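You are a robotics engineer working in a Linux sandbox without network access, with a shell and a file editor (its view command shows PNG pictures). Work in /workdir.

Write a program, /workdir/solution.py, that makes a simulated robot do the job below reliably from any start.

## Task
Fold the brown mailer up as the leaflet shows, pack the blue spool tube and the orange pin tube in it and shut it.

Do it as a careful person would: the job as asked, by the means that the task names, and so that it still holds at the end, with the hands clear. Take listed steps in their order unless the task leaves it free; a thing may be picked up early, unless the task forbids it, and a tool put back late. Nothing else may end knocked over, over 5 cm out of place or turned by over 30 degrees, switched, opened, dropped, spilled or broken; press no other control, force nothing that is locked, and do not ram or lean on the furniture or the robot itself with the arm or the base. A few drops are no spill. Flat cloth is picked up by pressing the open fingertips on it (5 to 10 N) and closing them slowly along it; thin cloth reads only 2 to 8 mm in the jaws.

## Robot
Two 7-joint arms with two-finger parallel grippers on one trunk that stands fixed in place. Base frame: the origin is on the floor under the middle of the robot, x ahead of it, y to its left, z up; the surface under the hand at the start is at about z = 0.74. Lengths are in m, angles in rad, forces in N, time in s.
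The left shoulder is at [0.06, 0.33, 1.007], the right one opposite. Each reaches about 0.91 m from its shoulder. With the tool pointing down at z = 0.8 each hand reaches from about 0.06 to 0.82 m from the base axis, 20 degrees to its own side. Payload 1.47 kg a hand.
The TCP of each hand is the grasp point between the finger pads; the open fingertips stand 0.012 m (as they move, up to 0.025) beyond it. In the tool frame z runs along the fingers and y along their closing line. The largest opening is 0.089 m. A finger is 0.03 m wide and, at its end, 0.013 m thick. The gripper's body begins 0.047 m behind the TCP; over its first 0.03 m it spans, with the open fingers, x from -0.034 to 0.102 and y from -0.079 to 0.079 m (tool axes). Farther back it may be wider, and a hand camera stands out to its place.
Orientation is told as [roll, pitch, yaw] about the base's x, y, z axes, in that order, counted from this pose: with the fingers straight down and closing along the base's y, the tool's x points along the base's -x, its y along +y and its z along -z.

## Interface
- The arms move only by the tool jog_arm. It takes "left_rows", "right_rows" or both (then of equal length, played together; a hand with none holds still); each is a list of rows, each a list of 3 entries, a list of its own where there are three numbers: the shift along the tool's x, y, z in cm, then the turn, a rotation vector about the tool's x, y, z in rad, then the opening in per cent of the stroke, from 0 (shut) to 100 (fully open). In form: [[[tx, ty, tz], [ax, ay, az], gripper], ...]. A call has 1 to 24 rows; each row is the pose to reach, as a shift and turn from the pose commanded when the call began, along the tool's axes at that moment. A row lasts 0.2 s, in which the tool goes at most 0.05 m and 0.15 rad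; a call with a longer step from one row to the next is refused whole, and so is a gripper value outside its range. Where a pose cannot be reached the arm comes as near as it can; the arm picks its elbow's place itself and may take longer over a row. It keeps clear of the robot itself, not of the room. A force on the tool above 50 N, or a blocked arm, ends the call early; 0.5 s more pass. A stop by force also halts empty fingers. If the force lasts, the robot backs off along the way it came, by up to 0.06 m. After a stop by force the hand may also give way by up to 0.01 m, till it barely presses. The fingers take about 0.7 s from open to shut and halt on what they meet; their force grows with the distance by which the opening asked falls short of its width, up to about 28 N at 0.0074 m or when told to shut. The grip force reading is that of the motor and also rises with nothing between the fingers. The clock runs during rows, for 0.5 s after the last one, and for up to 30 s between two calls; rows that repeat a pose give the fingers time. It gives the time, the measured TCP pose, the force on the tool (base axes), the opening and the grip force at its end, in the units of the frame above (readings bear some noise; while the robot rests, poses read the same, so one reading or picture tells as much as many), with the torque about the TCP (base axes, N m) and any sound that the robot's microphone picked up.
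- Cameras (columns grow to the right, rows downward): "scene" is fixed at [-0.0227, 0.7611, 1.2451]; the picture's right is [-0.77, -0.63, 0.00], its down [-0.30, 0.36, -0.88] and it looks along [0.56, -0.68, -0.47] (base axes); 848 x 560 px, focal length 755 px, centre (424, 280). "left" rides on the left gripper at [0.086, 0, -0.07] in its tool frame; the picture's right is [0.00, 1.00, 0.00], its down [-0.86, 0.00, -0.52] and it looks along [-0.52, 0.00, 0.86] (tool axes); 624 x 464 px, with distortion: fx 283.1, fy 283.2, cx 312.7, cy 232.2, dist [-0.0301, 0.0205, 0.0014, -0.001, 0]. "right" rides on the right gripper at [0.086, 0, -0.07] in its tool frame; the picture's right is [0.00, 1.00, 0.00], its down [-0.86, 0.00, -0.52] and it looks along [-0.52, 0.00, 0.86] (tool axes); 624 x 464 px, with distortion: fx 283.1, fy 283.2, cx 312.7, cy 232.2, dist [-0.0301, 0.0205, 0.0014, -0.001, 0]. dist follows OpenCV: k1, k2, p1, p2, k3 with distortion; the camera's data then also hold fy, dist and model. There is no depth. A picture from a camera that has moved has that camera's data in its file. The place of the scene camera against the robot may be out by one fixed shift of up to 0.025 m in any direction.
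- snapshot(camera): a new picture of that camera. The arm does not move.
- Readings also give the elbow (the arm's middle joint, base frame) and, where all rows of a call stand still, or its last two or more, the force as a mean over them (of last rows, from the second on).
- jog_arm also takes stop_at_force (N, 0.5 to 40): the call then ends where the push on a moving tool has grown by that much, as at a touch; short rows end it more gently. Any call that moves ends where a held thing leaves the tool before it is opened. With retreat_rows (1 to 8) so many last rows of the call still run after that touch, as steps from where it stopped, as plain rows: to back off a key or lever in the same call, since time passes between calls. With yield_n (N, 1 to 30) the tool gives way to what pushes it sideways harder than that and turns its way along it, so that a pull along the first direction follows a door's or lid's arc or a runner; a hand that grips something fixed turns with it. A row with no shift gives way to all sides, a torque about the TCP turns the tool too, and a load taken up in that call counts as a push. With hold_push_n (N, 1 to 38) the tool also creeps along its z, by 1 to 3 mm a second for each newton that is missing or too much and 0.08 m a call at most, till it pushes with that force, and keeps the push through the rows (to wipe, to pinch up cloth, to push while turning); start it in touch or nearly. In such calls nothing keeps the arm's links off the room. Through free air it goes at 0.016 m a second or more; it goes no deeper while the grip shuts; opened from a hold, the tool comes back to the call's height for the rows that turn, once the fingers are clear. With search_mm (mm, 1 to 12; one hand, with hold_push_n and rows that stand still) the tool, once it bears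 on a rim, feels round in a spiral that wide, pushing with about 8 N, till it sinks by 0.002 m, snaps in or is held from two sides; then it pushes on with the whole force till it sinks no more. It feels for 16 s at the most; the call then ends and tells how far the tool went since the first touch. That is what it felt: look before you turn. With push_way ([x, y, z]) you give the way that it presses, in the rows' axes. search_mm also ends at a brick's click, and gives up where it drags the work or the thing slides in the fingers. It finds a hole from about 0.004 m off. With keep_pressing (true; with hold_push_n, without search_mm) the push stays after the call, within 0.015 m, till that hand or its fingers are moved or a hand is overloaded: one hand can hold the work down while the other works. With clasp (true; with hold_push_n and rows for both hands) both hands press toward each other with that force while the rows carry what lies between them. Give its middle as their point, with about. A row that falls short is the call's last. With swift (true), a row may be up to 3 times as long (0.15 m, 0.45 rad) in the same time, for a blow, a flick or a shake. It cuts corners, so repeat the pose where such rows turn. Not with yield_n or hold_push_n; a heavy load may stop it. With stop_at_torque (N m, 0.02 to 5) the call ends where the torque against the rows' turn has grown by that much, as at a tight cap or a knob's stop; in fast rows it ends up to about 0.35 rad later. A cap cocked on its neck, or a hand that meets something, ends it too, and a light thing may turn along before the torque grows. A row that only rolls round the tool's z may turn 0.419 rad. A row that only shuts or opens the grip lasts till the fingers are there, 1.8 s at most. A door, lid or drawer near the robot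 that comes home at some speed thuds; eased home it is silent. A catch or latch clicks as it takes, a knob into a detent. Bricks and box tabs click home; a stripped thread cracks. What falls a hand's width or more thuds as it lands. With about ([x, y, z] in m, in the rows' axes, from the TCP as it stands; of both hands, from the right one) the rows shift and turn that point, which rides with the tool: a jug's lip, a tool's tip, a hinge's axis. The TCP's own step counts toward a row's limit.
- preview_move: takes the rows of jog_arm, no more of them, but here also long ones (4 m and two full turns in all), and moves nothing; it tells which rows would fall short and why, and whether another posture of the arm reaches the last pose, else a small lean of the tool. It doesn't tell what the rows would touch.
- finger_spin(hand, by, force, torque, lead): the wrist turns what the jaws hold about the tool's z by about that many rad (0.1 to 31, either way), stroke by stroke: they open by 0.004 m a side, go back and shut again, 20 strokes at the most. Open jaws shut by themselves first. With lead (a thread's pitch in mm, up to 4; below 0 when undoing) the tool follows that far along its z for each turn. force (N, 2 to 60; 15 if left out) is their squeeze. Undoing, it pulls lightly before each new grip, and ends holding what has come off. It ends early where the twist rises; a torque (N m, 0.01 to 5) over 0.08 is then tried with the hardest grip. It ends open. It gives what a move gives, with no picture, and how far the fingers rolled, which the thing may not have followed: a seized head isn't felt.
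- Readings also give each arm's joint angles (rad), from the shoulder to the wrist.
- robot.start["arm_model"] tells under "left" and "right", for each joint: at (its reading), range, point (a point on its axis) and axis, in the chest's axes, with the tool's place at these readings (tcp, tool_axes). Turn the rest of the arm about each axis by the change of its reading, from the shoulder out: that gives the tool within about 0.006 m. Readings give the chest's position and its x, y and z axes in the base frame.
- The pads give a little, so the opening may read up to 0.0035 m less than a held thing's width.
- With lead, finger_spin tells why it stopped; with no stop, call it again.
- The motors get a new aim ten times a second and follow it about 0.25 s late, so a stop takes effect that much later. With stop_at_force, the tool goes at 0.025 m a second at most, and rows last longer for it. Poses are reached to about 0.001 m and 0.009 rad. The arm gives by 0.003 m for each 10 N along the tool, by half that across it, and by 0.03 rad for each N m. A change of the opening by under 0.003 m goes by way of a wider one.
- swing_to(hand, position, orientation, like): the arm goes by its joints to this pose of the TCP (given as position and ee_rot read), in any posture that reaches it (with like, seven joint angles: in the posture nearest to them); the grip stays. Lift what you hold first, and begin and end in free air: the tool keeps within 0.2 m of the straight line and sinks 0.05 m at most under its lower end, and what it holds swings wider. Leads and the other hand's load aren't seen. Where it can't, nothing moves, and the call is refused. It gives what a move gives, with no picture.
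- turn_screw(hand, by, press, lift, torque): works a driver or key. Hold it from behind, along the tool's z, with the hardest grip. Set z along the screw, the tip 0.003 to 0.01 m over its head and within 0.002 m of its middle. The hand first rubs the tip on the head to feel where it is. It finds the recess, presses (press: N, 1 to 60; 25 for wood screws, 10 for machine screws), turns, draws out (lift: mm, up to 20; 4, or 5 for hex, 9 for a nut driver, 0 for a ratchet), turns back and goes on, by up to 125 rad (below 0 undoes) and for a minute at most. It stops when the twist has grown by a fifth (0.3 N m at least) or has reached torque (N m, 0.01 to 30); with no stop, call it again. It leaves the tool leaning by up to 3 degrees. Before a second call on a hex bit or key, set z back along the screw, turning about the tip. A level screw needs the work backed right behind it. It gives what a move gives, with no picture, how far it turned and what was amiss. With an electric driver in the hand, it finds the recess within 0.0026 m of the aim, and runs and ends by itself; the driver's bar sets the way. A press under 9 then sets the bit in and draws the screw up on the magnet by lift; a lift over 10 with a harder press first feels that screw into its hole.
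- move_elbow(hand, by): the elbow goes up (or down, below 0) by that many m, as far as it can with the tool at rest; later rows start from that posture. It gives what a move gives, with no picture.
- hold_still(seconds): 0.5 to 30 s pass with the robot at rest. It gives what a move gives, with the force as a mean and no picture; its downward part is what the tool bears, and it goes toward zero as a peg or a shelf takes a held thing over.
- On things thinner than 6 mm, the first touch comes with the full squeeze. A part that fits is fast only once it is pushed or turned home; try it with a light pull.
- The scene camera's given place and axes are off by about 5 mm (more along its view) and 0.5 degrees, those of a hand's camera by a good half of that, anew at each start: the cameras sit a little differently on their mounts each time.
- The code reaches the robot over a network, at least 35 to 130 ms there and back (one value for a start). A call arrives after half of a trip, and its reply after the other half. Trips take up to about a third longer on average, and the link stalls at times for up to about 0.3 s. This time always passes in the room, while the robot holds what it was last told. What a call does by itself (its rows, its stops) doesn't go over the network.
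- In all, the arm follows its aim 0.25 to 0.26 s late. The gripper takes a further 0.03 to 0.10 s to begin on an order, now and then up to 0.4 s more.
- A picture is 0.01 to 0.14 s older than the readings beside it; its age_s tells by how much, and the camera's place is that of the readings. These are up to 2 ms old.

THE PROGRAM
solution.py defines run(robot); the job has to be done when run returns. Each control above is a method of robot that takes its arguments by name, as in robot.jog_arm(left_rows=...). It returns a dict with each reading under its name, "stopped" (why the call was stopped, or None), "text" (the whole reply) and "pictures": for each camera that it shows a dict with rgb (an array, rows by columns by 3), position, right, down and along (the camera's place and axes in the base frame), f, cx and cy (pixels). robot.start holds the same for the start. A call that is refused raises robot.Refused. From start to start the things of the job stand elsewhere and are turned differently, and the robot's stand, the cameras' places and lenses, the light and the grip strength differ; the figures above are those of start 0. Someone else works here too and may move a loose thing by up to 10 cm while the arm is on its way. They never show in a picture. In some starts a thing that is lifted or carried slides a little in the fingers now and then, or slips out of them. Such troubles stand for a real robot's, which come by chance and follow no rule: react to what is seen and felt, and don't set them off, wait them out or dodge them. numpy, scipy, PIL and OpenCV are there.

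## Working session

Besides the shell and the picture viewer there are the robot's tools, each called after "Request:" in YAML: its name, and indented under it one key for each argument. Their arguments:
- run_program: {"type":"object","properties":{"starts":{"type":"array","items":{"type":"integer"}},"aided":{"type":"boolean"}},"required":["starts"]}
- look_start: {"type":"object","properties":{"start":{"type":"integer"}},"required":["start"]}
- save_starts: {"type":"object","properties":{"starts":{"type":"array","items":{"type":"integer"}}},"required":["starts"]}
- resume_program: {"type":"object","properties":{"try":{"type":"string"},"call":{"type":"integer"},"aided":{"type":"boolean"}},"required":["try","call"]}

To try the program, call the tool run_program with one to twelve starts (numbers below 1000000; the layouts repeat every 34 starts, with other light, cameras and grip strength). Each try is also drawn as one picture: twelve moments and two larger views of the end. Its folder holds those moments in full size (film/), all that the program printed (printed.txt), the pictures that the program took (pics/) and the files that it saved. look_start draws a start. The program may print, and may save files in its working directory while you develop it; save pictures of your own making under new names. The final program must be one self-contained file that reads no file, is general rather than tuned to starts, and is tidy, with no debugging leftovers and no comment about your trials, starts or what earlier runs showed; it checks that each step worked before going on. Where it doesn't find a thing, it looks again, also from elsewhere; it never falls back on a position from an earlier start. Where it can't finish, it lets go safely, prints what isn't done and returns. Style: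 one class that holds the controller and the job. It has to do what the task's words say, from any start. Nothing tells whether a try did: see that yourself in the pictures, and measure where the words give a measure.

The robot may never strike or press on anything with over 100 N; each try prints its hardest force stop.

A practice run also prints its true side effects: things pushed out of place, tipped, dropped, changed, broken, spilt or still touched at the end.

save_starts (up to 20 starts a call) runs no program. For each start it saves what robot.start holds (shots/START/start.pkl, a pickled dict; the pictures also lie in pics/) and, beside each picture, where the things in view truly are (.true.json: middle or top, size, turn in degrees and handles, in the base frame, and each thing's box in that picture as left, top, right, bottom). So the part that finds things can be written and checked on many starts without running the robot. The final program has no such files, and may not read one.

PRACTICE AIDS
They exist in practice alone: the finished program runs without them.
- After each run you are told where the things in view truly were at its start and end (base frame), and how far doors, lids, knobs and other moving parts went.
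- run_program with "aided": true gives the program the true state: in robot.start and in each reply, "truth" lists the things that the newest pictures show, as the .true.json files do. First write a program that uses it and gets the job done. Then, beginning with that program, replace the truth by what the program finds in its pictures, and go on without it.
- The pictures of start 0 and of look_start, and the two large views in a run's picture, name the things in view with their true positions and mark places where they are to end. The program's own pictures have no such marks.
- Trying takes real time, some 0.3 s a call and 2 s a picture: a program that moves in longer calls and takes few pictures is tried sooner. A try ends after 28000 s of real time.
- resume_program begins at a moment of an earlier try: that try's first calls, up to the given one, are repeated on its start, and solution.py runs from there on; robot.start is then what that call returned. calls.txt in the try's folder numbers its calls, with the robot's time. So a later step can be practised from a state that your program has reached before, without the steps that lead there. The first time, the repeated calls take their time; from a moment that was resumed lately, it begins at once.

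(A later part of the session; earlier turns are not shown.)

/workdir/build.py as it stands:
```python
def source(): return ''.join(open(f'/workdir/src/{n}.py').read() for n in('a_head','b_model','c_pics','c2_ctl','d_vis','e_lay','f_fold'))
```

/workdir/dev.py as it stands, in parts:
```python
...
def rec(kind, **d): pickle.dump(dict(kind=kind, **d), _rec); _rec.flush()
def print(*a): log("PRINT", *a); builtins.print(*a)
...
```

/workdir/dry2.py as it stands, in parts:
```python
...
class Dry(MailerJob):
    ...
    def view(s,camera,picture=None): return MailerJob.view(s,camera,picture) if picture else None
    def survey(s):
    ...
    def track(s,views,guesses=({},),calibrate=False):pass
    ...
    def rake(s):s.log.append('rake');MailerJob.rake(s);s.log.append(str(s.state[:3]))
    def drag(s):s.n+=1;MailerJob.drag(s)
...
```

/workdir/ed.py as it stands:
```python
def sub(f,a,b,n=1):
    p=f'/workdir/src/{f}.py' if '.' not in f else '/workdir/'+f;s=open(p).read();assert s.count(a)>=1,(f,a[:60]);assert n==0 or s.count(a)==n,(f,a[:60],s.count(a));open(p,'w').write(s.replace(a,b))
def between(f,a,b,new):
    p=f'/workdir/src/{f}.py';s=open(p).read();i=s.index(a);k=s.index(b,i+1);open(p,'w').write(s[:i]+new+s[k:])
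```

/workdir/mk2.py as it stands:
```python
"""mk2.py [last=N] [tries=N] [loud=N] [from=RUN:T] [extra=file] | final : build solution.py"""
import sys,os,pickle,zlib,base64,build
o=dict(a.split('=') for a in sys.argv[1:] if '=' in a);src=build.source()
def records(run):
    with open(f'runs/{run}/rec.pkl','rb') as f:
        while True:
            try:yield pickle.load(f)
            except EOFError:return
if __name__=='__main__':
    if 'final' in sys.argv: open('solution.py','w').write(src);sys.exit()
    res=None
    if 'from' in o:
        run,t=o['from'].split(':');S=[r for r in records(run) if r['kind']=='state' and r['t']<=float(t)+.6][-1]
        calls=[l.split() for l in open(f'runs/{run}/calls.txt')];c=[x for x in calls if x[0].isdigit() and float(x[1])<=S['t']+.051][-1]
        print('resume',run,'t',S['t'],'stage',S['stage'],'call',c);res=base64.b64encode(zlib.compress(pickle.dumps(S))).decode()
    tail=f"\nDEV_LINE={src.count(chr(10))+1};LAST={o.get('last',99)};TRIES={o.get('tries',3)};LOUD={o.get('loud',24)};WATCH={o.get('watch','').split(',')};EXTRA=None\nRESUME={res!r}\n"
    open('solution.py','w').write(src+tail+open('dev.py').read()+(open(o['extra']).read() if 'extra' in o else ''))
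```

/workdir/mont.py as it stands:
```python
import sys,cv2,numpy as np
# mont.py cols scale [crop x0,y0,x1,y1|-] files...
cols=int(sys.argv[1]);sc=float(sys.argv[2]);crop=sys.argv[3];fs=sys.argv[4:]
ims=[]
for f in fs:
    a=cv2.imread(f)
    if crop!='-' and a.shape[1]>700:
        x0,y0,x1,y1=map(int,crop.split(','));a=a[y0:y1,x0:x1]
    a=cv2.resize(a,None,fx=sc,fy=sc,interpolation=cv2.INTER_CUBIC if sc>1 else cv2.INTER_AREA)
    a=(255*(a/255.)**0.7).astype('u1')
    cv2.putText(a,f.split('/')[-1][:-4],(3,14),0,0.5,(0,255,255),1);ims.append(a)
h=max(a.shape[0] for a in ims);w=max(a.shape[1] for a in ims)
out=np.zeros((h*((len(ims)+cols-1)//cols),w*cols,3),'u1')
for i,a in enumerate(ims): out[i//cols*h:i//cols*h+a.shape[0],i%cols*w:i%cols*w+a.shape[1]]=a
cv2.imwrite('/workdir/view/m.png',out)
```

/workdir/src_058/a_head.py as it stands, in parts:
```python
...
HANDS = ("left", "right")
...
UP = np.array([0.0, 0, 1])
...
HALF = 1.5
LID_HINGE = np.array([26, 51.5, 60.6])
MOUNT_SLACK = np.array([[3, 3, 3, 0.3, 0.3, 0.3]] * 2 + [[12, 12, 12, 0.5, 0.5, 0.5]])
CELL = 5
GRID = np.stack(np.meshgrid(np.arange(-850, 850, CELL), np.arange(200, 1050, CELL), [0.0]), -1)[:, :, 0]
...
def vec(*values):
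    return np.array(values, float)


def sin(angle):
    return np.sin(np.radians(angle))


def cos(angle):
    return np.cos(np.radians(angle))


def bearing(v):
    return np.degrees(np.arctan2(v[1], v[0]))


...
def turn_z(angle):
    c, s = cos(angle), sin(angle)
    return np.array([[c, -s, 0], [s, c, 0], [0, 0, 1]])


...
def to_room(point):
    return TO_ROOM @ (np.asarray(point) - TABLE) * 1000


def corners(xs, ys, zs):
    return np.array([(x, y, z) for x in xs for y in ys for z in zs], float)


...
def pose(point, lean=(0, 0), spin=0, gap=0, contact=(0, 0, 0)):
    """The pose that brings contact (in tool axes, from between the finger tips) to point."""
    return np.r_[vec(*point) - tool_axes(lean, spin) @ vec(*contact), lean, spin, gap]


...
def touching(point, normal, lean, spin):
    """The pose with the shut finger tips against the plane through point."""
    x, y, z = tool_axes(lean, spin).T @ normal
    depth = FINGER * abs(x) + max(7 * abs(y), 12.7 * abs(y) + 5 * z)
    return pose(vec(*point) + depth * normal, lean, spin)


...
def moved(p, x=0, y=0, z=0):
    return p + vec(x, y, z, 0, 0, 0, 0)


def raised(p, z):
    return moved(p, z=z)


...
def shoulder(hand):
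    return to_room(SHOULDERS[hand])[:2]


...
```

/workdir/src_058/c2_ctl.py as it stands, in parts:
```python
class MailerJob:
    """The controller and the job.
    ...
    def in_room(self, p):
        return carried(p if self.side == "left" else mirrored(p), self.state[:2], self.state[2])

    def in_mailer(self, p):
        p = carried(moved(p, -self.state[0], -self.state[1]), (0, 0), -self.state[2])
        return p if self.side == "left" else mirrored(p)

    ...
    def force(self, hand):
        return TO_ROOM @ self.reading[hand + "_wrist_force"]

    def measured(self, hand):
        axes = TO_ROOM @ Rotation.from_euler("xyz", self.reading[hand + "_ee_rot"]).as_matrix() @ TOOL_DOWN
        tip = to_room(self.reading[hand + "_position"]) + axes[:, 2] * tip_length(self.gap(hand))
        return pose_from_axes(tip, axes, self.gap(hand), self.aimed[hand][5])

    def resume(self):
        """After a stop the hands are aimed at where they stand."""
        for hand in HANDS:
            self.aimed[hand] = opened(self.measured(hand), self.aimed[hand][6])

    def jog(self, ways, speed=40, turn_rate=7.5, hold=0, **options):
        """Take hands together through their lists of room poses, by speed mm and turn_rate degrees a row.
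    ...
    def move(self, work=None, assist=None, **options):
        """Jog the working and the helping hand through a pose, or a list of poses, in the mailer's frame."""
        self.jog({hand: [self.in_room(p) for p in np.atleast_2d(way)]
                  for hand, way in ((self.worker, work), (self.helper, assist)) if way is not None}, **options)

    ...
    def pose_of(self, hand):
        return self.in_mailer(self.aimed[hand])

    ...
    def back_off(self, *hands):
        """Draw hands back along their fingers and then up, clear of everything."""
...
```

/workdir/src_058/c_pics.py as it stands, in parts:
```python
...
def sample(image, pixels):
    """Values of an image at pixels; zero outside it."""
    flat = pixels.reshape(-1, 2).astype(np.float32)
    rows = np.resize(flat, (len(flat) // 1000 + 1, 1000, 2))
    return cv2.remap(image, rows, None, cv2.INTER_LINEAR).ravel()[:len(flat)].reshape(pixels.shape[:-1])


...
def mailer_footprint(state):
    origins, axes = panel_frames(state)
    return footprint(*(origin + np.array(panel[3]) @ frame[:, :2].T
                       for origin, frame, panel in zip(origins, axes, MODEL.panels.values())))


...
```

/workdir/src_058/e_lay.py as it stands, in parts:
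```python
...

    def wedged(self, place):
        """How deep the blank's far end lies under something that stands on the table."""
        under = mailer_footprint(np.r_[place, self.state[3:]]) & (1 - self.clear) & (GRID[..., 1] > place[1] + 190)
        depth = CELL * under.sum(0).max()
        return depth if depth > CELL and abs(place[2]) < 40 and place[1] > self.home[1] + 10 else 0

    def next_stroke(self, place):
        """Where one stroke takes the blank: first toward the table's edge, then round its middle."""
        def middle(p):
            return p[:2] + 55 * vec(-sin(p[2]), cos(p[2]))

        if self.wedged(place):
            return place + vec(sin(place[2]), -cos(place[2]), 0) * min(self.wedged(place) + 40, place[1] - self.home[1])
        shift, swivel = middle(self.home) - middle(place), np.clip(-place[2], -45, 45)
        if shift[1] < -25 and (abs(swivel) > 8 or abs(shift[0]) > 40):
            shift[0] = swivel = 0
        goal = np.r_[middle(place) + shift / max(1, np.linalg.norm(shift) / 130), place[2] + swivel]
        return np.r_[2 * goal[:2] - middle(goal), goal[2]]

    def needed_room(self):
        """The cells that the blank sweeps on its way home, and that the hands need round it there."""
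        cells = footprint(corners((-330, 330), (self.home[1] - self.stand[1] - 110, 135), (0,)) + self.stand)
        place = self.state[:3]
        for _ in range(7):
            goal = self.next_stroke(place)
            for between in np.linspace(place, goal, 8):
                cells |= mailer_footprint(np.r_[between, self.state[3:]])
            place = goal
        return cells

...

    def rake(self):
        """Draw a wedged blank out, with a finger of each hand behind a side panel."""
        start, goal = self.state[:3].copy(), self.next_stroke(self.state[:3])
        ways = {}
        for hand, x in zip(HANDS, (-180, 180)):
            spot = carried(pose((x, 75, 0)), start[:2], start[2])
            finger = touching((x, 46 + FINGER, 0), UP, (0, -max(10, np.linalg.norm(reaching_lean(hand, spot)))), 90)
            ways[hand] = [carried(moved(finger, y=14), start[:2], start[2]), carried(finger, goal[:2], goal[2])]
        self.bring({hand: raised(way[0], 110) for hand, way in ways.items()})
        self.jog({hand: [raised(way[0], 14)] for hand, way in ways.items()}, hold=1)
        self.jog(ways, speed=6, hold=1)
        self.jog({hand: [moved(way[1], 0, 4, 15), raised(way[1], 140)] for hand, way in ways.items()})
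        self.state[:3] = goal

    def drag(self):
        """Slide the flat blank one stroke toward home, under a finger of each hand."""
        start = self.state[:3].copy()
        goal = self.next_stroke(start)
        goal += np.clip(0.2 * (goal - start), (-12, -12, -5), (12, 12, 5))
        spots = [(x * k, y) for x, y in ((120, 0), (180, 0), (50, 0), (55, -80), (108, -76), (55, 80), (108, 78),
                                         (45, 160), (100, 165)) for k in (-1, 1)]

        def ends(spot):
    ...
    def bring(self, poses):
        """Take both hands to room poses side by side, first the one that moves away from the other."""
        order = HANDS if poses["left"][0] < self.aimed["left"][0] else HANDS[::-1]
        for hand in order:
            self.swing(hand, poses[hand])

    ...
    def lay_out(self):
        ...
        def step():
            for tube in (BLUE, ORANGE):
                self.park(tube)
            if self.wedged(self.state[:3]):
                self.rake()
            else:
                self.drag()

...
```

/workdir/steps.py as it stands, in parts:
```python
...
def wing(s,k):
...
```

View /workdir/view/m.png

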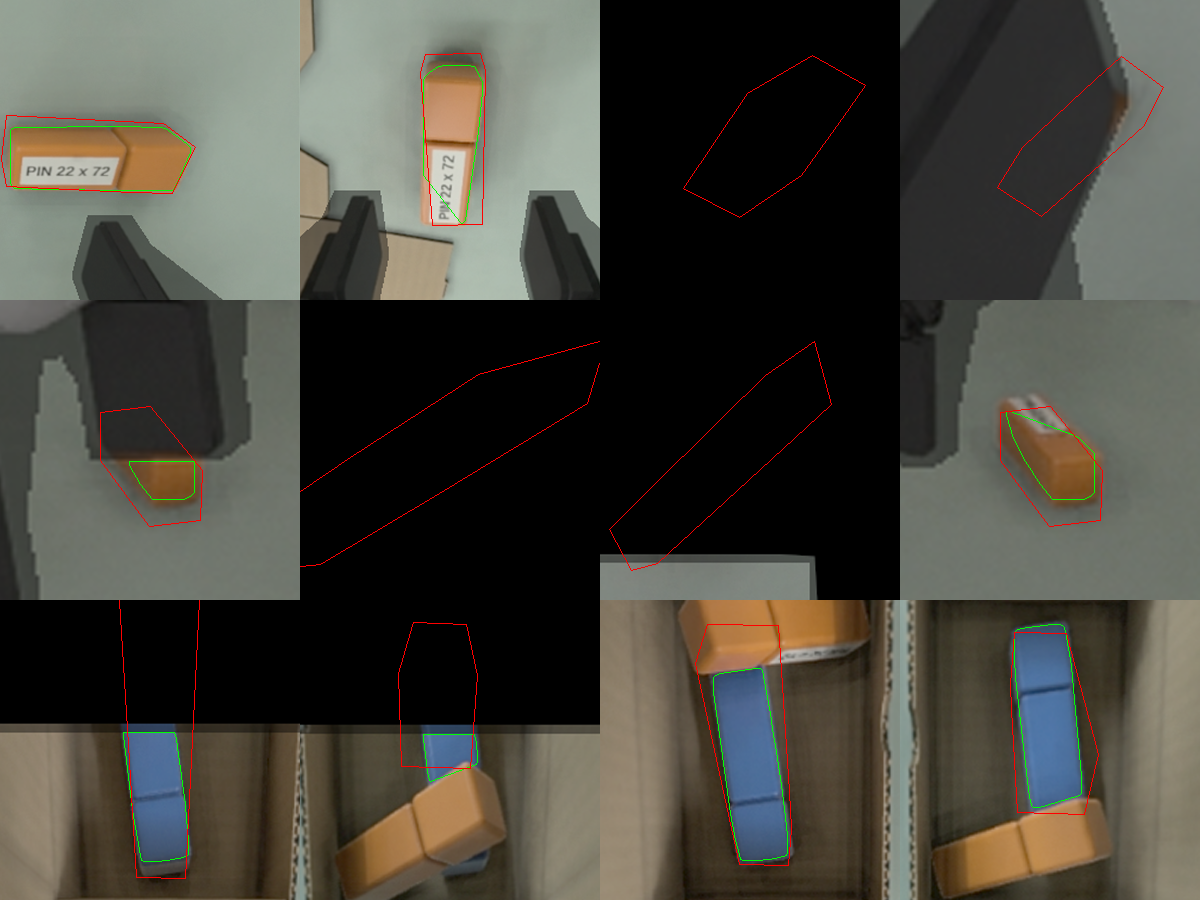

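```bash
cd /workdir; ls runs/053_start14/pics | grep -E "left.png|right.png" | head; ls runs/053_start22/pics | grep -E "left.png|right.png" | head -8; python3 mont.py 2 1 0,60,624,524 runs/053_start0/pics/000_scene.png runs/053_start0/pics/013_left.png runs/053_start14/pics/000_scene.png $(ls runs/053_start14/pics/*left.png | sed -n 3p)
```

```text
000_left.png
000_right.png
006_left.png
007_right.png
012_left.png
013_right.png
018_left.png
019_right.png
000_left.png
000_right.png
006_left.png
007_right.png
013_left.png
014_right.png
019_left.png
020_right.png
```

View /workdir/view/m.png

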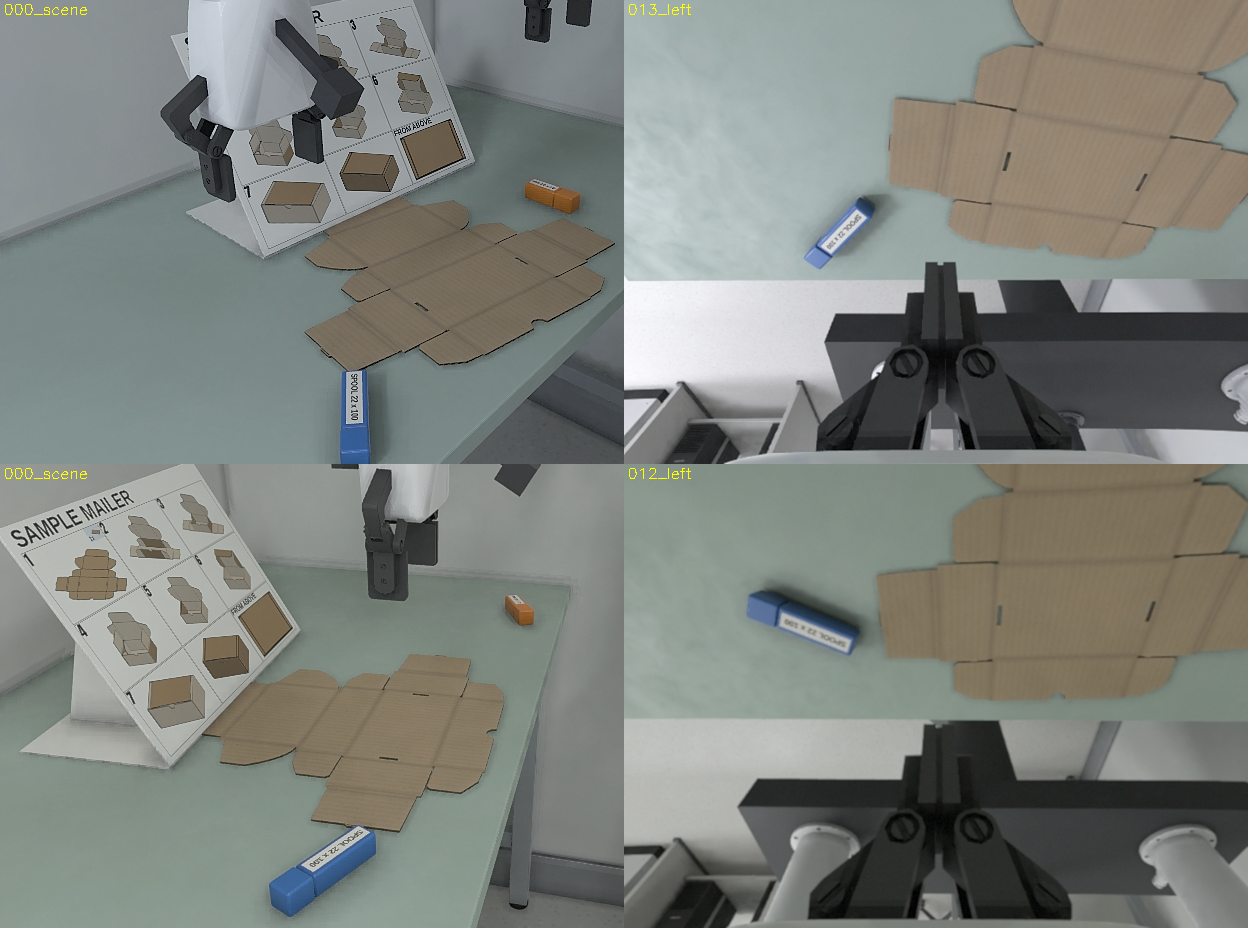

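```bash
cd /workdir; for s in 0 14 22; do echo == $s; grep -E "foot|Trace|Setback" runs/054_start$s/log.txt | cut -c1-150 | head -32; done; echo; grep -E "foot" runs/053_start14/log.txt | cut -c1-150 | head -20
```

```text
== 0
  stops 0 t58 L (-32 770 -5) B (-103 470 -6) foot 208.6 rel 1.0  lF(1 1 -0) (0 207 26) rF(10 -5 31) (3 -72 6)
  stops 1 t65 L (-26 780 -7) B (-103 481 -7) foot 209.7 rel 0.0  lF(-3 -8 6) (2 235 28) rF(1 6 9) (4 -71 6)
  stops 1 t72 L (-23 788 -8) B (-101 482 -9) foot 217.4 rel 1.0  lF(-3 -10 11) (1 244 29) rF(1 9 1) (6 -70 6)
  stops 5 t79 L (-28 789 -7) B (-101 487 -9) foot 212.3 rel 2.0  lF(0 -0 0) (-1 243 30) rF(1 -0 2) (4 -68 7)
  stops 7 t86 L (-31 808 -7) B (-102 507 -9) foot 211.0 rel 2.0  lF(0 -2 1) (-0 259 26) rF(1 -1 4) (5 -75 4)
  stops 7 t93 L (-25 837 -9) B (-100 539 -9) foot 209.6 rel 0.0  lF(-0 -2 2) (0 291 27) rF(6 -1 15) (5 -75 4)
  end t100 L (-20 855 -11) B (-103 560 -11) foot 208.9 rel 0.0  lF(-1 -0 0) (-25 268 146) rF(0 -0 -1) (55 -70 125)
  start N26 t108 L (-20 855 -11) B (-103 560 -11) foot 208.9 rel 0.0 old lF(0 0 -1) (-149 -110 140) rF(-1 -0 1) (180 -87 140)
  stops 1 t131 L (-9 862 -12) B (-100 568 -12) foot 210.0 rel 0.0  lF(0 -0 0) (-0 195 26) rF(-0 -0 14) (4 -16 6)
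  stops 2 t138 L (-8 869 -10) B (-87 572 -10) foot 209.7 rel 0.0  lF(-2 -3 3) (0 228 28) rF(0 0 3) (7 -22 6)
  stops 4 t146 L (-27 886 -5) B (-81 583 -5) foot 210.1 rel 0.0  lF(0 0 0) (2 236 26) rF(3 -2 21) (4 -15 6)
  stops 6 t152 L (-49 903 0) B (-76 598 0) foot 208.5 rel 0.0  lF(-0 1 -0) (1 251 28) rF(3 -2 20) (3 -16 6)
  stops 10 t158 L (-51 904 0) B (-78 598 0) foot 209.5 rel 0.0  lF(0 -3 1) (2 257 31) rF(-0 0 1) (5 -18 7)
  stops 14 t165 L (-51 904 0) B (-78 598 0) foot 209.5 rel 0.0  lF(-0 -2 2) (1 258 35) rF(0 2 2) (3 -17 7)
  end t173 L (-52 904 0) B (-78 598 0) foot 209.5 rel 0.0  lF(0 0 0) (-22 216 156) rF(0 -0 0) (53 -9 137)
  start N36 t182 L (-52 904 0) B (-79 598 0) foot 209.5 rel 0.0 old lF(1 0 0) (-187 -7 140) rF(0 -0 1) (137 -69 140)
  stops 1 t200 L (-51 904 0) B (-78 598 0) foot 209.5 rel 0.0  lF(-0 0 -0) (1 197 26) rF(-0 0 6) (4 -16 6)
  stops 4 t207 L (-50 904 0) B (-77 598 0) foot 209.5 rel 0.0  lF(-0 -2 1) (2 215 30) rF(0 -0 0) (5 -18 7)
  stops 6 t214 L (-50 904 0) B (-76 598 0) foot 209.5 rel 0.0  lF(-0 -4 5) (2 216 31) rF(-0 0 2) (5 -16 6)
  stops 8 t221 L (-50 904 0) B (-77 598 0) foot 209.5 rel 0.0  lF(-1 -4 4) (2 216 31) rF(1 0 3) (5 -17 7)
  stops 10 t227 L (-50 904 0) B (-77 598 0) foot 209.5 rel 0.0  lF(-0 -2 3) (1 215 30) rF(-0 -0 1) (6 -16 7)
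  stops 13 t234 L (-51 904 0) B (-77 598 0) foot 209.5 rel 0.0  lF(0 -2 5) (1 216 32) rF(3 -2 14) (4 -16 6)
  stops 16 t241 L (-51 904 0) B (-77 598 0) foot 209.5 rel 0.0  lF(-0 -6 6) (1 216 31) rF(2 -2 10) (5 -19 7)
  stops 17 t247 L (-51 904 0) B (-78 598 0) foot 209.5 rel 0.0  lF(0 -4 5) (1 215 29) rF(0 -3 15) (4 -15 6)
  stops 19 t254 L (-52 904 0) B (-78 598 0) foot 209.5 rel 0.0  lF(-5 -25 11) (1 215 29) rF(2 -3 13) (5 -17 6)
  stops 21 t261 L (-51 904 0) B (-77 598 0) foot 209.5 rel 0.0  lF(-2 -5 5) (2 214 28) rF(11 -11 33) (4 -18 7)
  stops 25 t269 L (-50 904 0) B (-77 598 0) foot 209.5 rel 0.0  lF(-2 -3 4) (3 214 30) rF(-0 -0 1) (6 -18 7)
  stops 29 t276 L (-50 904 0) B (-77 598 0) foot 209.5 rel 0.0  lF(0 -1 1) (2 215 33) rF(0 0 -0) (6 -18 7)
  stops 31 t282 L (-50 904 0) B (-77 598 0) foot 209.5 rel 0.0  lF(0 -7 4) (2 217 34) rF(-1 0 2) (4 -15 7)
  stops 33 t289 L (-51 904 0) B (-77 598 0) foot 209.5 rel 0.0  lF(-2 -8 6) (2 218 36) rF(0 -0 2) (6 -17 7)
Traceback (most recent call last):
== 14
  stops 0 t52 L (72 827 3) B (27 493 2) foot 234.7 rel 1.0  lF(-0 -1 -0) (-1 217 26) rF(1 -3 15) (5 -75 6)
  stops 0 t60 L (75 834 2) B (28 500 2) foot 235.7 rel 0.0  lF(0 -14 3) (2 243 26) rF(2 8 14) (7 -73 6)
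  stops 0 t67 L (75 835 2) B (28 501 2) foot 235.7 rel 0.0  lF(3 -15 3) (2 244 26) rF(1 8 17) (5 -76 6)
  stops 0 t74 L (74 837 2) B (27 504 2) foot 234.7 rel 0.0  lF(3 -15 3) (-0 246 26) rF(-1 7 15) (5 -76 6)
  stops 0 t81 L (73 838 2) B (27 505 2) foot 234.7 rel 0.0  lF(2 -16 3) (-1 248 26) rF(-1 6 18) (6 -76 6)
  stops 0 t89 L (73 839 2) B (27 507 2) foot 233.7 rel 0.0  lF(0 -15 4) (-1 249 26) rF(-1 8 16) (6 -75 6)
  end t94 L (72 831 2) B (29 498 3) foot 234.8 rel -1.0  lF(-0 -0 0) (-37 217 147) rF(0 -0 -0) (58 -84 124)
  start N26 t102 L (72 831 2) B (29 498 3) foot 234.8 rel -1.0 old lF(0 -1 -1) (-167 -3 140) rF(-0 -0 -0) (163 -8 140)
  stops 0 t118 L (73 831 2) B (29 499 3) foot 233.8 rel -1.0  lF(0 0 0) (0 206 27) rF(5 -7 24) (5 -19 5)
  stops 0 t125 L (76 835 1) B (28 504 3) foot 233.8 rel -2.0  lF(-2 -13 4) (2 240 26) rF(1 4 22) (4 -15 6)
  stops 0 t131 L (77 839 1) B (29 508 2) foot 233.6 rel -1.0  lF(3 -23 6) (4 244 26) rF(-1 13 25) (5 -18 6)
  stops 0 t139 L (74 843 1) B (28 511 3) foot 234.8 rel -2.0  lF(3 -25 8) (0 248 26) rF(-1 14 25) (5 -20 5)
  stops 0 t146 L (73 845 1) B (28 513 3) foot 234.8 rel -2.0  lF(3 -25 7) (-1 251 26) rF(-1 14 25) (5 -21 6)
  stops 0 t153 L (73 847 0) B (28 515 3) foot 235.8 rel -3.0  lF(2 -25 6) (-1 253 26) rF(-1 14 27) (5 -21 6)
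  end t161 L (74 843 0) B (30 511 3) foot 235.8 rel -3.0  lF(1 -1 1) (-39 226 144) rF(-0 0 0) (56 -34 114)
  start N36 t169 L (74 843 0) B (30 511 3) foot 235.8 rel -3.0 old lF(1 0 -0) (-166 -11 140) rF(-0 0 -1) (164 -14 140)
  stops 0 t185 L (76 844 0) B (28 513 3) foot 234.8 rel -3.0  lF(-1 -0 0) (0 209 26) rF(5 -7 32) (4 -17 5)
  stops 0 t192 L (79 846 -1) B (29 516 2) foot 234.6 rel -3.0  lF(-3 -22 6) (3 239 25) rF(-0 9 30) (4 -14 6)
  stops 2 t198 L (86 851 -1) B (31 543 2) foot 212.7 rel -3.0  lF(-3 -14 4) (3 246 26) rF(1 6 23) (4 -12 6)
  stops 3 t204 L (89 858 -2) B (30 551 1) foot 212.7 rel -3.0  lF(-1 -2 2) (5 252 25) rF(-1 -0 5) (3 -12 8)
  stops 3 t211 L (91 864 -2) B (30 557 1) foot 212.7 rel -3.0  lF(1 -29 9) (7 260 27) rF(-1 16 31) (4 -11 7)
  stops 4 t218 L (91 870 -3) B (30 562 1) foot 214.8 rel -4.0  lF(2 -2 4) (5 265 28) rF(1 -3 15) (4 -17 7)
  stops 11 t225 L (88 871 -2) B (29 563 1) foot 213.7 rel -3.0  lF(7 -14 7) (2 268 28) rF(-1 7 32) (4 -16 6)
  stops 18 t231 L (85 873 -2) B (28 564 2) foot 214.8 rel -4.0  lF(6 -26 10) (-1 269 27) rF(-4 18 35) (5 -18 7)
  stops 25 t238 L (83 876 -2) B (27 567 2) foot 214.8 rel -4.0  lF(-2 -2 2) (-3 271 26) rF(-0 1 5) (5 -18 9)
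  stops 31 t245 L (84 877 -2) B (27 568 2) foot 214.8 rel -4.0  lF(-2 -8 6) (-2 273 28) rF(5 -3 33) (4 -17 7)
  stops 38 t252 L (84 877 -3) B (27 568 2) foot 215.9 rel -5.0  lF(1 -14 8) (-2 274 28) rF(2 7 33) (4 -17 7)
  stops 45 t258 L (84 877 -3) B (27 568 2) foot 215.9 rel -5.0  lF(4 -20 10) (-3 275 28) rF(-1 12 34) (4 -17 7)
  stops 52 t265 L (83 878 -3) B (27 569 2) foot 215.8 rel -5.0  lF(4 -27 10) (-3 275 26) rF(-3 19 35) (5 -19 7)
  stops 57 t273 L (83 879 -3) B (27 569 2) foot 216.8 rel -5.0  lF(0 -33 10) (-3 277 26) rF(-2 18 35) (5 -21 8)
  stops 60 t281 L (84 881 -3) B (27 571 2) foot 216.9 rel -5.0  lF(1 -33 10) (-3 279 25) rF(-4 18 34) (5 -20 7)
  end t284 L (86 872 -2) B (34 560 2) foot 217.7 rel -4.0  lF(-1 0 1) (-41 250 143) rF(0 1 0) (59 -35 108)
== 22
  start N16 t36 L (-45 782 -11) B (-165 483 -25) foot 226.6 rel 14.0 old lF(0 0 -0) (-172 3 140) rF(0 -0 -1) (158 -9 140)
Traceback (most recent call last):
Traceback (most recent call last):
<run_path>.Setback: out of reach
```

```bash
cd /workdir; cat rp.py | head -40; sed -n 1,200p src/c_pics.py | grep -n -A14 -E "^def (cells_showing|footprint|mailer_footprint|grown)"; cat > t27.py <<'E'
import sys,pickle,numpy as np,cv2,build
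exec(build.source())
from mk2 import records
ims=[]
for run in sys.argv[1:]:
    S=[r for r in records(run) if r['kind']=='state' and r['d'].get('clear') is not None]
    if not S: continue
    d=S[0]['d']; im=np.dstack([d['clear']*120]*3).astype('u1'); im[...,2]+=mailer_footprint(d['state'])*100
    ims.append(cv2.resize(im[::-1],None,fx=2,fy=2,interpolation=0))
cv2.imwrite('view/m.png',np.vstack(ims))
E
python3 t27.py 053_start0 053_start14 053_start22 054_start22
```

```text
"""offline replay of recorded views with the current source"""
import sys,glob,build,pickle,time
exec(build.source())
from mk2 import records
np.set_printoptions(precision=1,suppress=True,linewidth=200)
SHORT=dict(zip(MODEL.names[1:],"fw bw lid tuck lfe lbe lw lo lt li rfe rbe rw ro rt ri".split()))
f1=lambda v:'('+' '.join(f'{x:.1f}' for x in v)+')'
class Run:
    def __init__(s,run):
        s.run=run;s.R=list(records(run));s.V=[r for r in s.R if r['kind']=='view'];s.T=[r for r in s.R if r['kind']=='track'];s.S=[r for r in s.R if r['kind']=='state'];s.pics={}
        s.files=sorted(glob.glob(f'runs/{run}/pics/*.png'),key=lambda f:int(f.split('/')[-1].split('_')[0]))
        s.job=MailerJob(SimpleNamespace(start=s.V[0]['reading']))
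    def rgb(s,key):
        while key not in s.pics:
            f=s.files.pop(0);s.pics[int(cv2.imread(f).astype(np.int64).sum())]=f
        return cv2.imread(s.pics[key])[...,::-1]
    def view(s,r):
        if not isinstance(r,dict):r=[v for v in s.V if v['key']==r][0]
        s.job.reading=r['reading'];s.job.aimed=dict(r['aimed']);s.job.tint=s.job.tint or dict(s.V[-1]['tint'])
        v=s.job.view(r['camera'],dict(r['meta'],rgb=s.rgb(r['key'])));v.rec=r;return v
    def at(s,t):
        s.job.__dict__.update([r for r in s.S if r['t']<=t][-1]['d']);return s.job
def overlay(v,state,sc=1,reach=3):
    im=np.exp(v.light)[...,None]*np.exp(np.stack([-(v.yellow+.3),0*v.red,v.red+.17],-1))
    im=(255*np.clip(im/190,0,1)**.8*(.6+.4*v.free[...,None])).astype('u1');im=cv2.resize(im,None,fx=sc,fy=sc,interpolation=cv2.INTER_CUBIC)
    m=match_edges(v,panel_frames(state),reach)
    for p,n,o,q,ol,g in zip(m.pixels,m.normal,m.offset,m.quality,m.outline,m.grain):
        good=q>.25 and abs(o)<1.2+1.2/g
        cv2.circle(im,tuple(((p+.5)*sc*16-8).astype(int).tolist()),20,((0,255,0) if ol else (255,255,0)) if good else ((0,0,255) if ol else (255,0,255)),-1,cv2.LINE_AA,4)
    return im
def sheet(ims,cols,f='view/m.png'):
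    h=max(a.shape[0] for a in ims);w=max(a.shape[1] for a in ims);out=np.zeros((h*((len(ims)+cols-1)//cols),w*cols,3),'u1')
    for i,a in enumerate(ims): out[i//cols*h:i//cols*h+a.shape[0],i%cols*w:i%cols*w+a.shape[1]]=a
    cv2.imwrite(f,out)
def folds(est,true): return ' '.join(f"{SHORT[n]}={a:.0f}"+(f"/{b:.0f}" if abs(a-b)>2.5 else '?' if np.isnan(b) else '') for n,a,b in zip(MODEL.names[1:],est[3:],true[3:]) if abs(a-b)>2.5 or not(abs(a)<2.5 or abs(a-90)<2.5))
186:def footprint(*outlines):
187-    cells = np.zeros(GRID.shape[:2], np.uint8)
188-    for outline in outlines:
189-        points = np.round((outline[:, :2] - GRID[0, 0, :2]) / CELL).astype(np.int32)
190-        cv2.fillConvexPoly(cells, cv2.convexHull(points), 1)
191-    return cells
192-
193-
194:def mailer_footprint(state):
195-    origins, axes = panel_frames(state)
196-    return footprint(*(origin + np.array(panel[3]) @ frame[:, :2].T
197-                       for origin, frame, panel in zip(origins, axes, MODEL.panels.values())))
198-
199-
200:def grown(cells, x, y):
```

View /workdir/view/m.png

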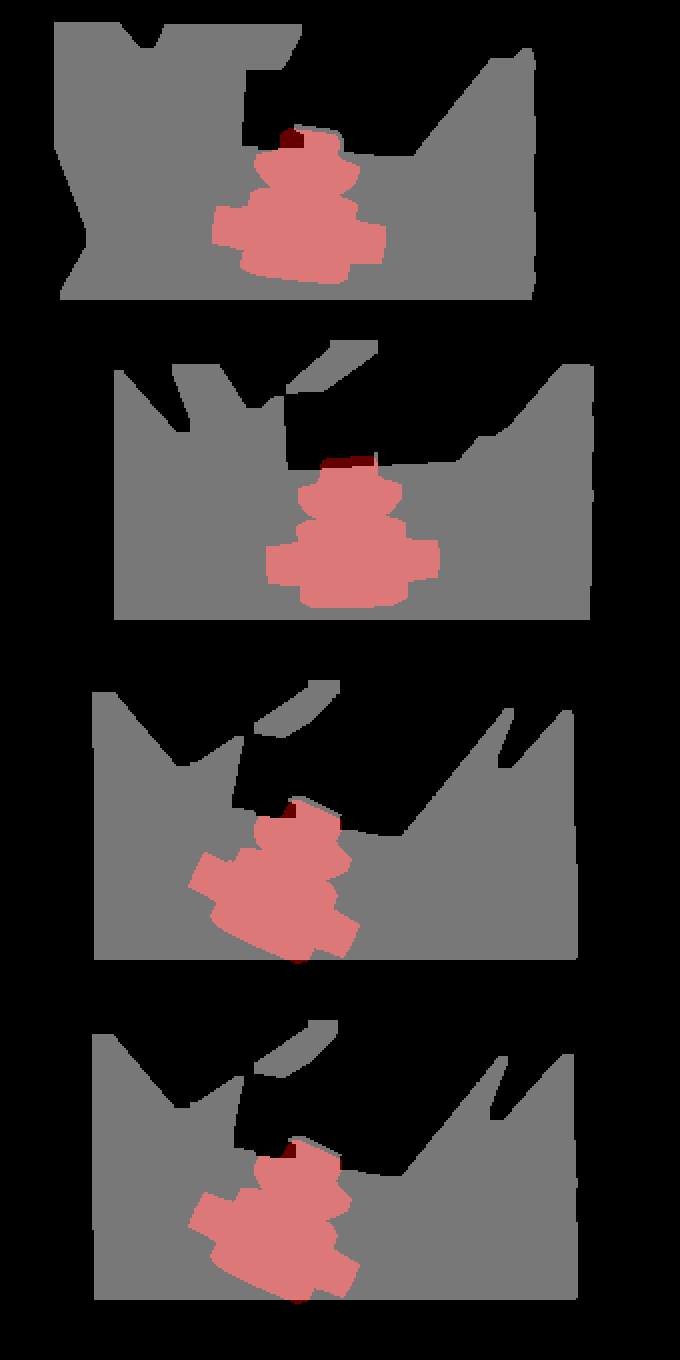

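```bash
cd /workdir; grep -n -A10 -E "^def (sample|cells_showing)" src/c_pics.py; cat > t28.py <<'E'
import sys,pickle,numpy as np,cv2,build,glob,os
exec(build.source())
from mk2 import records
seen={}
for f in sorted(glob.glob('runs/*/rec.pkl')):
    run=f.split('/')[1]; lay=int(run.split('start')[1])%34
    if int(run[:3])<47: continue
    try: S=[r for r in records(run) if r['kind']=='state' and r['d'].get('clear') is not None and r['t']<60]
    except Exception as e: continue
    if not S: continue
    d=S[0]['d']; j=MailerJob.__new__(MailerJob); j.__dict__.update(d); p=d['state'][:3]
    def foot(x):
        ys=np.arange(180,335,2.5); pts=(corners((x,),ys,(0,))@turn_z(p[2]).T)[:,:2]+p[:2]
        c=np.round((pts-GRID[0,0,:2])/CELL).astype(int); c[:,1]=c[:,1].clip(0,GRID.shape[0]-1); fr=d['clear'][c[:,1],c[:,0]]>0; fr[-1]=0
        return ys[fr.argmin()]
    v=[foot(x) for x in (-185,-95,95,185)]
    if min(v[1:3])<290: print(lay,run,p.round(),v,j.wedged(p))
E
python3 t28.py | sort -n
```

```text
22:def sample(image, pixels):
23-    """Values of an image at pixels; zero outside it."""
24-    flat = pixels.reshape(-1, 2).astype(np.float32)
25-    rows = np.resize(flat, (len(flat) // 1000 + 1, 1000, 2))
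26-    return cv2.remap(image, rows, None, cv2.INTER_LINEAR).ravel()[:len(flat)].reshape(pixels.shape[:-1])
27-
28-
29-def ramp(values, low, high):
30-    return np.clip((values - low) / (high - low), 0, 1)
31-
32-
--
204:def cells_showing(views, red, yellow):
205-    """The cells in which a view shows these tints, counted from the card's."""
206-    cells = np.zeros(GRID.shape[:2], np.uint8)
207-    for view in views:
208-        colour = (abs(view.red - red) < 0.06) & (abs(view.yellow - yellow) < 0.08)
209-        colour = cv2.medianBlur(colour.astype(np.uint8), 5) * view.free
210-        cells |= sample(colour, project(view, GRID)[0]) > 0.5
211-    return cv2.morphologyEx(cells, cv2.MORPH_OPEN, np.ones((5, 5), np.uint8))
212-
3 047_start3 [ 40. 614. -32.] [np.float64(180.0), np.float64(235.0), np.float64(332.5), np.float64(332.5)] 0
3 055_start105 [ 39. 615. -32.] [np.float64(180.0), np.float64(235.0), np.float64(332.5), np.float64(332.5)] 0
5 047_start5 [-70. 593.  41.] [np.float64(332.5), np.float64(332.5), np.float64(232.5), np.float64(180.0)] 0
5 055_start107 [-71. 595.  41.] [np.float64(332.5), np.float64(332.5), np.float64(235.0), np.float64(180.0)] 0
6 047_start6 [-115.  609.   16.] [np.float64(332.5), np.float64(332.5), np.float64(270.0), np.float64(252.5)] 0
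6 055_start108 [-113.  608.   16.] [np.float64(332.5), np.float64(332.5), np.float64(270.0), np.float64(255.0)] 0
7 047_start7 [ 56. 572. -25.] [np.float64(225.0), np.float64(287.5), np.float64(332.5), np.float64(332.5)] 0
7 051_start41 [ 56. 573. -25.] [np.float64(225.0), np.float64(287.5), np.float64(332.5), np.float64(332.5)] 0
12 050_start12 [ 26. 596. -45.] [np.float64(180.0), np.float64(242.5), np.float64(332.5), np.float64(332.5)] 0
12 055_start114 [ 24. 596. -45.] [np.float64(180.0), np.float64(240.0), np.float64(332.5), np.float64(332.5)] 0
14 053_start14 [ 29. 492.   2.] [np.float64(332.5), np.float64(235.0), np.float64(237.5), np.float64(240.0)] 30
16 050_start16 [ -2. 548.  55.] [np.float64(332.5), np.float64(332.5), np.float64(285.0), np.float64(180.0)] 0
16 055_start118 [ -1. 548.  55.] [np.float64(332.5), np.float64(332.5), np.float64(285.0), np.float64(180.0)] 0
17 050_start17 [-143.  519.  -14.] [np.float64(215.0), np.float64(250.0), np.float64(327.5), np.float64(332.5)] 0
19 050_start19 [-42. 553. -16.] [np.float64(267.5), np.float64(260.0), np.float64(317.5), np.float64(332.5)] 0
21 050_start21 [-147.  603.  -31.] [np.float64(280.0), np.float64(275.0), np.float64(332.5), np.float64(332.5)] 0
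22 053_start22 [-167.  484.  -25.] [np.float64(185.0), np.float64(197.5), np.float64(252.5), np.float64(277.5)] 40
22 054_start22 [-167.  484.  -25.] [np.float64(185.0), np.float64(197.5), np.float64(252.5), np.float64(277.5)] 40
25 051_start25 [ 13. 515.   9.] [np.float64(332.5), np.float64(282.5), np.float64(257.5), np.float64(247.5)] 0
31 051_start31 [ 82. 620. -19.] [np.float64(247.5), np.float64(272.5), np.float64(327.5), np.float64(332.5)] 0
32 051_start32 [ -6. 605.  55.] [np.float64(332.5), np.float64(332.5), np.float64(262.5), np.float64(180.0)] 0
```

```bash
cd /workdir; cat ed.py; cat > /tmp/e1.py <<'E'
from ed import *
between('e_lay','    def wedged(self, place):','    def next_stroke','''    def room_behind(self, x):
        """Up to which y of the blank the table is clear at this x, beside its far end."""
        ys = np.arange(180, 330, 2.5)
        points = corners((x,), ys, (0,)) @ turn_z(self.state[2]).T + np.r_[self.state[:2], 0]
        free = sample(self.clear, (points - GRID[0, 0])[:, :2] / CELL)
        return ys[np.r_[free[:-1], 0].argmin()]

    def wedged(self):
        """Whether the blank's far end runs in under something that stands on the table."""
        rooms = [self.room_behind(x) for x in (-95, 95)]
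        return max(rooms) < 300 and np.mean(rooms) < 250

    def lever_end(self):
        """The x at which a wedged blank is levered: where the thing that holds it is nearer."""
        return min((LEVER, -LEVER), key=self.room_behind)

    def levered(self):
        """Where a wedged blank comes free, when it turns about the corner of the other wing."""
        sign = np.sign(self.lever_end())
        pivot, yaw = vec(-sign * WING_CORNER[0], WING_CORNER[1], 0), self.state[2] - 50 * sign
        return np.r_[self.state[:2], yaw] + (turn_z(self.state[2]) - turn_z(yaw)) @ pivot

''')
sub('e_lay','''        if self.wedged(place):
            return place + vec(sin(place[2]), -cos(place[2]), 0) * min(self.wedged(place) + 40, place[1] - self.home[1])
''','')
sub('e_lay','''        for _ in range(7):
            goal = self.next_stroke(place)
''','''        for index in range(7):
            goal = self.levered() if index == 0 and self.wedged() else self.next_stroke(place)
''')
between('e_lay','    def rake(self):','    def drag(self):','''    def pry(self):
        """Lever a wedged blank out: one hand holds back what has caught it, the other draws a side panel away."""
        def finger(x, y, z):
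            way = self.in_mailer(pose((*shoulder(self.worker), 0)))[:2] - (x, y)
            return touching((x, y, z), UP, (-20, -8), max(-90, bearing(way) + 15))

        end = self.lever_end()
        self.side = "left" if end > 0 else "right"
        stop = self.in_room(pose((LEVER, self.room_behind(end) + 3, 24), (8, -18), 90))
        self.bring({self.worker: self.in_room(finger(20, 20, 130)), self.helper: moved(stop, 0, -25, 90)})
        self.jog({self.helper: [moved(stop, y=-20), stop]}, speed=15, hold=1)
        self.track([self.view(self.worker), self.view("scene")])
        self.move([finger(170, 78, 50), finger(170, 78, 10)], hold=1)
        self.move(finger(170, 78, -3), speed=5, hold=2)
        seen = self.measured(self.worker)
        for _ in range(300):
            tip = self.measured(self.worker)
            if np.linalg.norm((tip - seen)[:3]) > 7:
                self.track([self.view(self.worker), self.view("scene")])
                seen = tip
            x, y, z = self.in_mailer(tip)[:3]
            lever = self.in_mailer(stop)[:2] - WING_CORNER * (-1, 1)
            if bearing(lever) > 58 or y < 45 or tip[1] < self.edge + 20:
                break
            _, pull, push = self.force(self.worker) @ turn_z(self.state[2])
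            step = np.clip(0.6 * (35 - pull), -4, 4)
            aim = moved(self.pose_of(self.worker), np.clip(0.3 * (170 - x), -3, 3) - 0.45 * step * (pull > 3), -step,
                        np.clip(0.4 * (push - 6), -2.5, 2.5))
            back = np.clip(0.5 * (stop - self.measured(self.helper))[:3], -4, 4)
            self.jog({self.worker: [self.in_room(np.r_[aim[:3], finger(x, y, z)[3:]])],
                      self.helper: [moved(self.aimed[self.helper], *back)]}, speed=3, hold=2 if step > 2 else 10)
        self.resume()
        self.jog({hand: [raised(self.aimed[hand], 15)] for hand in HANDS})
        self.back_off(*HANDS)

''')
sub('e_lay','''            if self.wedged(self.state[:3]):
                self.rake()
''','''            if self.wedged():
                self.pry()
                self.survey()
''')
sub('a_head','''LID_HINGE =''','''LEVER = 180
WING_CORNER = np.array([129, 186])
LID_HINGE =''')
E
PYTHONPATH=. python3 /tmp/e1.py; cat > x7.py <<'E'

_track = Dev.track
def _t(s, *a, **k):
    try: return _track(s, *a, **k)
    finally:
        L = s.robot.T.get("leaflet")
        if L and s.stage == 1:
            c = to_room(L["centre"]); a = L["yaw"] + 90; t = s.state
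            foot = c[:2] + turn_z(a)[:2, :2] @ (0, -96.5); rel = turn_z(-t[2])[:2, :2] @ (foot - t[:2]); y = rel[1] - rel[0] * np.tan(np.radians(a - t[2]))
            log("     L", f0(np.r_[c[:2], a]), "foot %.0f rel %.0f" % (y, a - t[2]), "old" * (s.robot.t - s.robot.seen["leaflet"] > .1),
                *(f"{h[0]}F{f0(s.force(h) @ turn_z(t[2]))} {f0(s.in_mailer(s.measured(h))[[0, 1, 2, 5]])}" for h in (s.worker, s.helper)))
Dev.track = _t
E
sed -n 1,60p dry2.py
```

```text
def sub(f,a,b,n=1):
    p=f'/workdir/src/{f}.py' if '.' not in f else '/workdir/'+f;s=open(p).read();assert s.count(a)>=1,(f,a[:60]);assert n==0 or s.count(a)==n,(f,a[:60],s.count(a));open(p,'w').write(s.replace(a,b))
def between(f,a,b,new):
    p=f'/workdir/src/{f}.py';s=open(p).read();i=s.index(a);k=s.index(b,i+1);open(p,'w').write(s[:i]+new+s[k:])
"""dry2.py full|lay starts... : the real program against a kinematic stand-in"""
import sys,build,tr,geo,pickle
exec(build.source())
np.set_printoptions(precision=0,suppress=True,linewidth=200)
c1={};exec(open('core1.py').read().replace("_f=open('log.txt','w')","").replace("_q=open('q.txt','w')",""),c1)
EDGE={i:390 for i in(2,7,11,13,24,30)};EDGE.update({i:440 for i in(3,6,9,10,20,21,23,26,29,31,33)});EDGE.update({0:295,15:295,16:295,18:270,26:416,3:420})
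WALL=[480,635,645,645,485,490,545,640,635,685,535,690,635,590,630,535,535,540,635,685,690,540,585,590,700,590,640,625,650,500,645,630,635,595]
SHORT=dict(zip(MODEL.names[1:],'fw bw lid tuck lfe lbe lw lo lt li rfe rbe rw ro rt ri'.split()))
def segd(a,b,c,d):
    u=np.linspace(0,1,8)[:,None];return np.linalg.norm((a+(b-a)*u)[:,None]-(c+(d-c)*u)[None],axis=2).min()
class Fake:
    class Refused(Exception):pass
    def __init__(s,i):
        s.start=tr.start(i);s.i=i;s.q={h:np.array(s.start[h+'_joint angles']) for h in HANDS};s.t=0;s.notes={}
        s.p={h:(np.array(s.start[h+'_position']),TOOL_DOWN.copy()) for h in HANDS};s.g={h:OPEN for h in HANDS}
    def read(s):
        r={'stopped':None,'text':'','t':s.t}
        for h in HANDS:r.update({h+'_position':s.p[h][0],h+'_ee_rot':Rotation.from_matrix(s.p[h][1]@TOOL_DOWN).as_euler('xyz'),h+'_finger_gap':s.g[h]/1000,h+'_joint angles':s.q[h],h+'_wrist_force':np.zeros(3)})
        return r
    def note(s,k,v,mx=False):
        f=sys._getframe();n=[]
        while f:
            if f.f_code.co_filename=='<string>' and f.f_code.co_name not in('jog','move','swing','reach','achieve','crease','<lambda>','run','bring'):n.append(f'{f.f_code.co_name}:{f.f_lineno}')
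            f=f.f_back
        d=s.notes.setdefault((n+['survey'])[0]+(' R' if s.job.side=='right' else ''),{});d[k]=(max if mx else min)(d.get(k,v),v)
    def check(s,hands,box):
        J={h:forward(h,s.q[h]) for h in HANDS};ps={h:(to_room(J[h][0]),TO_ROOM@J[h][1],s.g[h]/.888) for h in HANDS};job=s.job
        for h in hands:
            m=np.minimum(s.q[h]-JOINT_LOW,JOINT_HIGH-s.q[h]);j=m.argmin()
            if m[j]<.15:s.note(f'{h[0]}q{j+1}',round(m[j],2))
            P=geo.hpts(ps[h]);x=max(-1000*J[h][2][3:,1].min()+65,P[:,0].max())
            if WALL[s.i]-x<25:s.note(h[0]+'wall',round(WALL[s.i]-x))
            if job.clear is not None:
                Q=P-np.c_[0*P[:,0],np.minimum(P[:,2],265)*.73-15,0*P[:,0]];Q=Q[Q[:,2]<280];c=((Q[:,:2]-GRID[0,0,:2])/CELL).astype(int).clip(0,(339,169))
                if s.leaf[c[:,1],c[:,0]].any():s.note(h[0]+'LEAF',1)
            for t in (BLUE,ORANGE):
                if t.name in job.tubes and not(h==t.hand and job.busy is t):
                    pl=job.tubes[t.name];Q=(P-np.r_[pl[:2],13])@turn_z(pl[2]);d=(abs(Q)-(t.length/2,13,13)).max(1).min()
                    if d<15 and pl[3]==0:s.note(h[0]+t.name[:4],round(d))
            if box and P[:,2].min()<8:s.note(h[0]+'LOW',round(P[:,2].min()))
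            if job.state[3:].any() or box:
                M=turn_z(-job.state[2]);p=(M@(ps[h][0]-np.r_[job.state[:2],0]),M@ps[h][1],ps[h][2]);A={SHORT[n]:a for n,a in zip(MODEL.names[1:],job.state[3:])}
                if box and job.state[3:].any():
                    for d,n,part in geo.clear(p,A,lim=10)[:1]:s.note(f'{h[0]}-{n}-{part}',d)
        if np.linalg.norm(ps['left'][0]-ps['right'][0])<300:
            d=geo.hh(ps['left'],ps['right'])
            if d[0]<12:s.note('hh',round(d[0]))
        A,B=J['left'][2],J['right'][2];d=min(segd(A[i],A[k],B[j],B[l]) for i,k in((3,4),(5,6)) for j,l in((3,4),(5,6)))
        if d<.125:s.note('arms',round(d,2))
    def jog_arm(s,left_rows=None,right_rows=None,**kw):
        R={h:r for h,r in(('left',left_rows),('right',right_rows)) if r};p0=dict(s.p);n=len(left_rows or right_rows);assert n<=24;last=dict(p0)
        for i in range(n):
            for h,r in R.items():
                new=(p0[h][0]+p0[h][1]@r[i][0]/100,p0[h][1]@Rotation.from_rotvec(r[i][1]).as_matrix())
                assert np.linalg.norm(new[0]-s.p[h][0])<.05 and Rotation.from_matrix(new[1]@s.p[h][1].T).magnitude()<.15
                s.p[h]=new;s.g[h]=r[i][2]*.888
            if i==n-1 or any(np.linalg.norm(s.p[h][0]-last[h][0])>.025 or abs(s.p[h][1]-last[h][1]).max()>.15 for h in R):
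                for h in R:
                    s.q[h],e=c1['ik'](h,*s.p[h],s.q[h],k=0,n=10)
                    if e>.002:s.note(h[0]+'REACH',round(e*1000),True)
```

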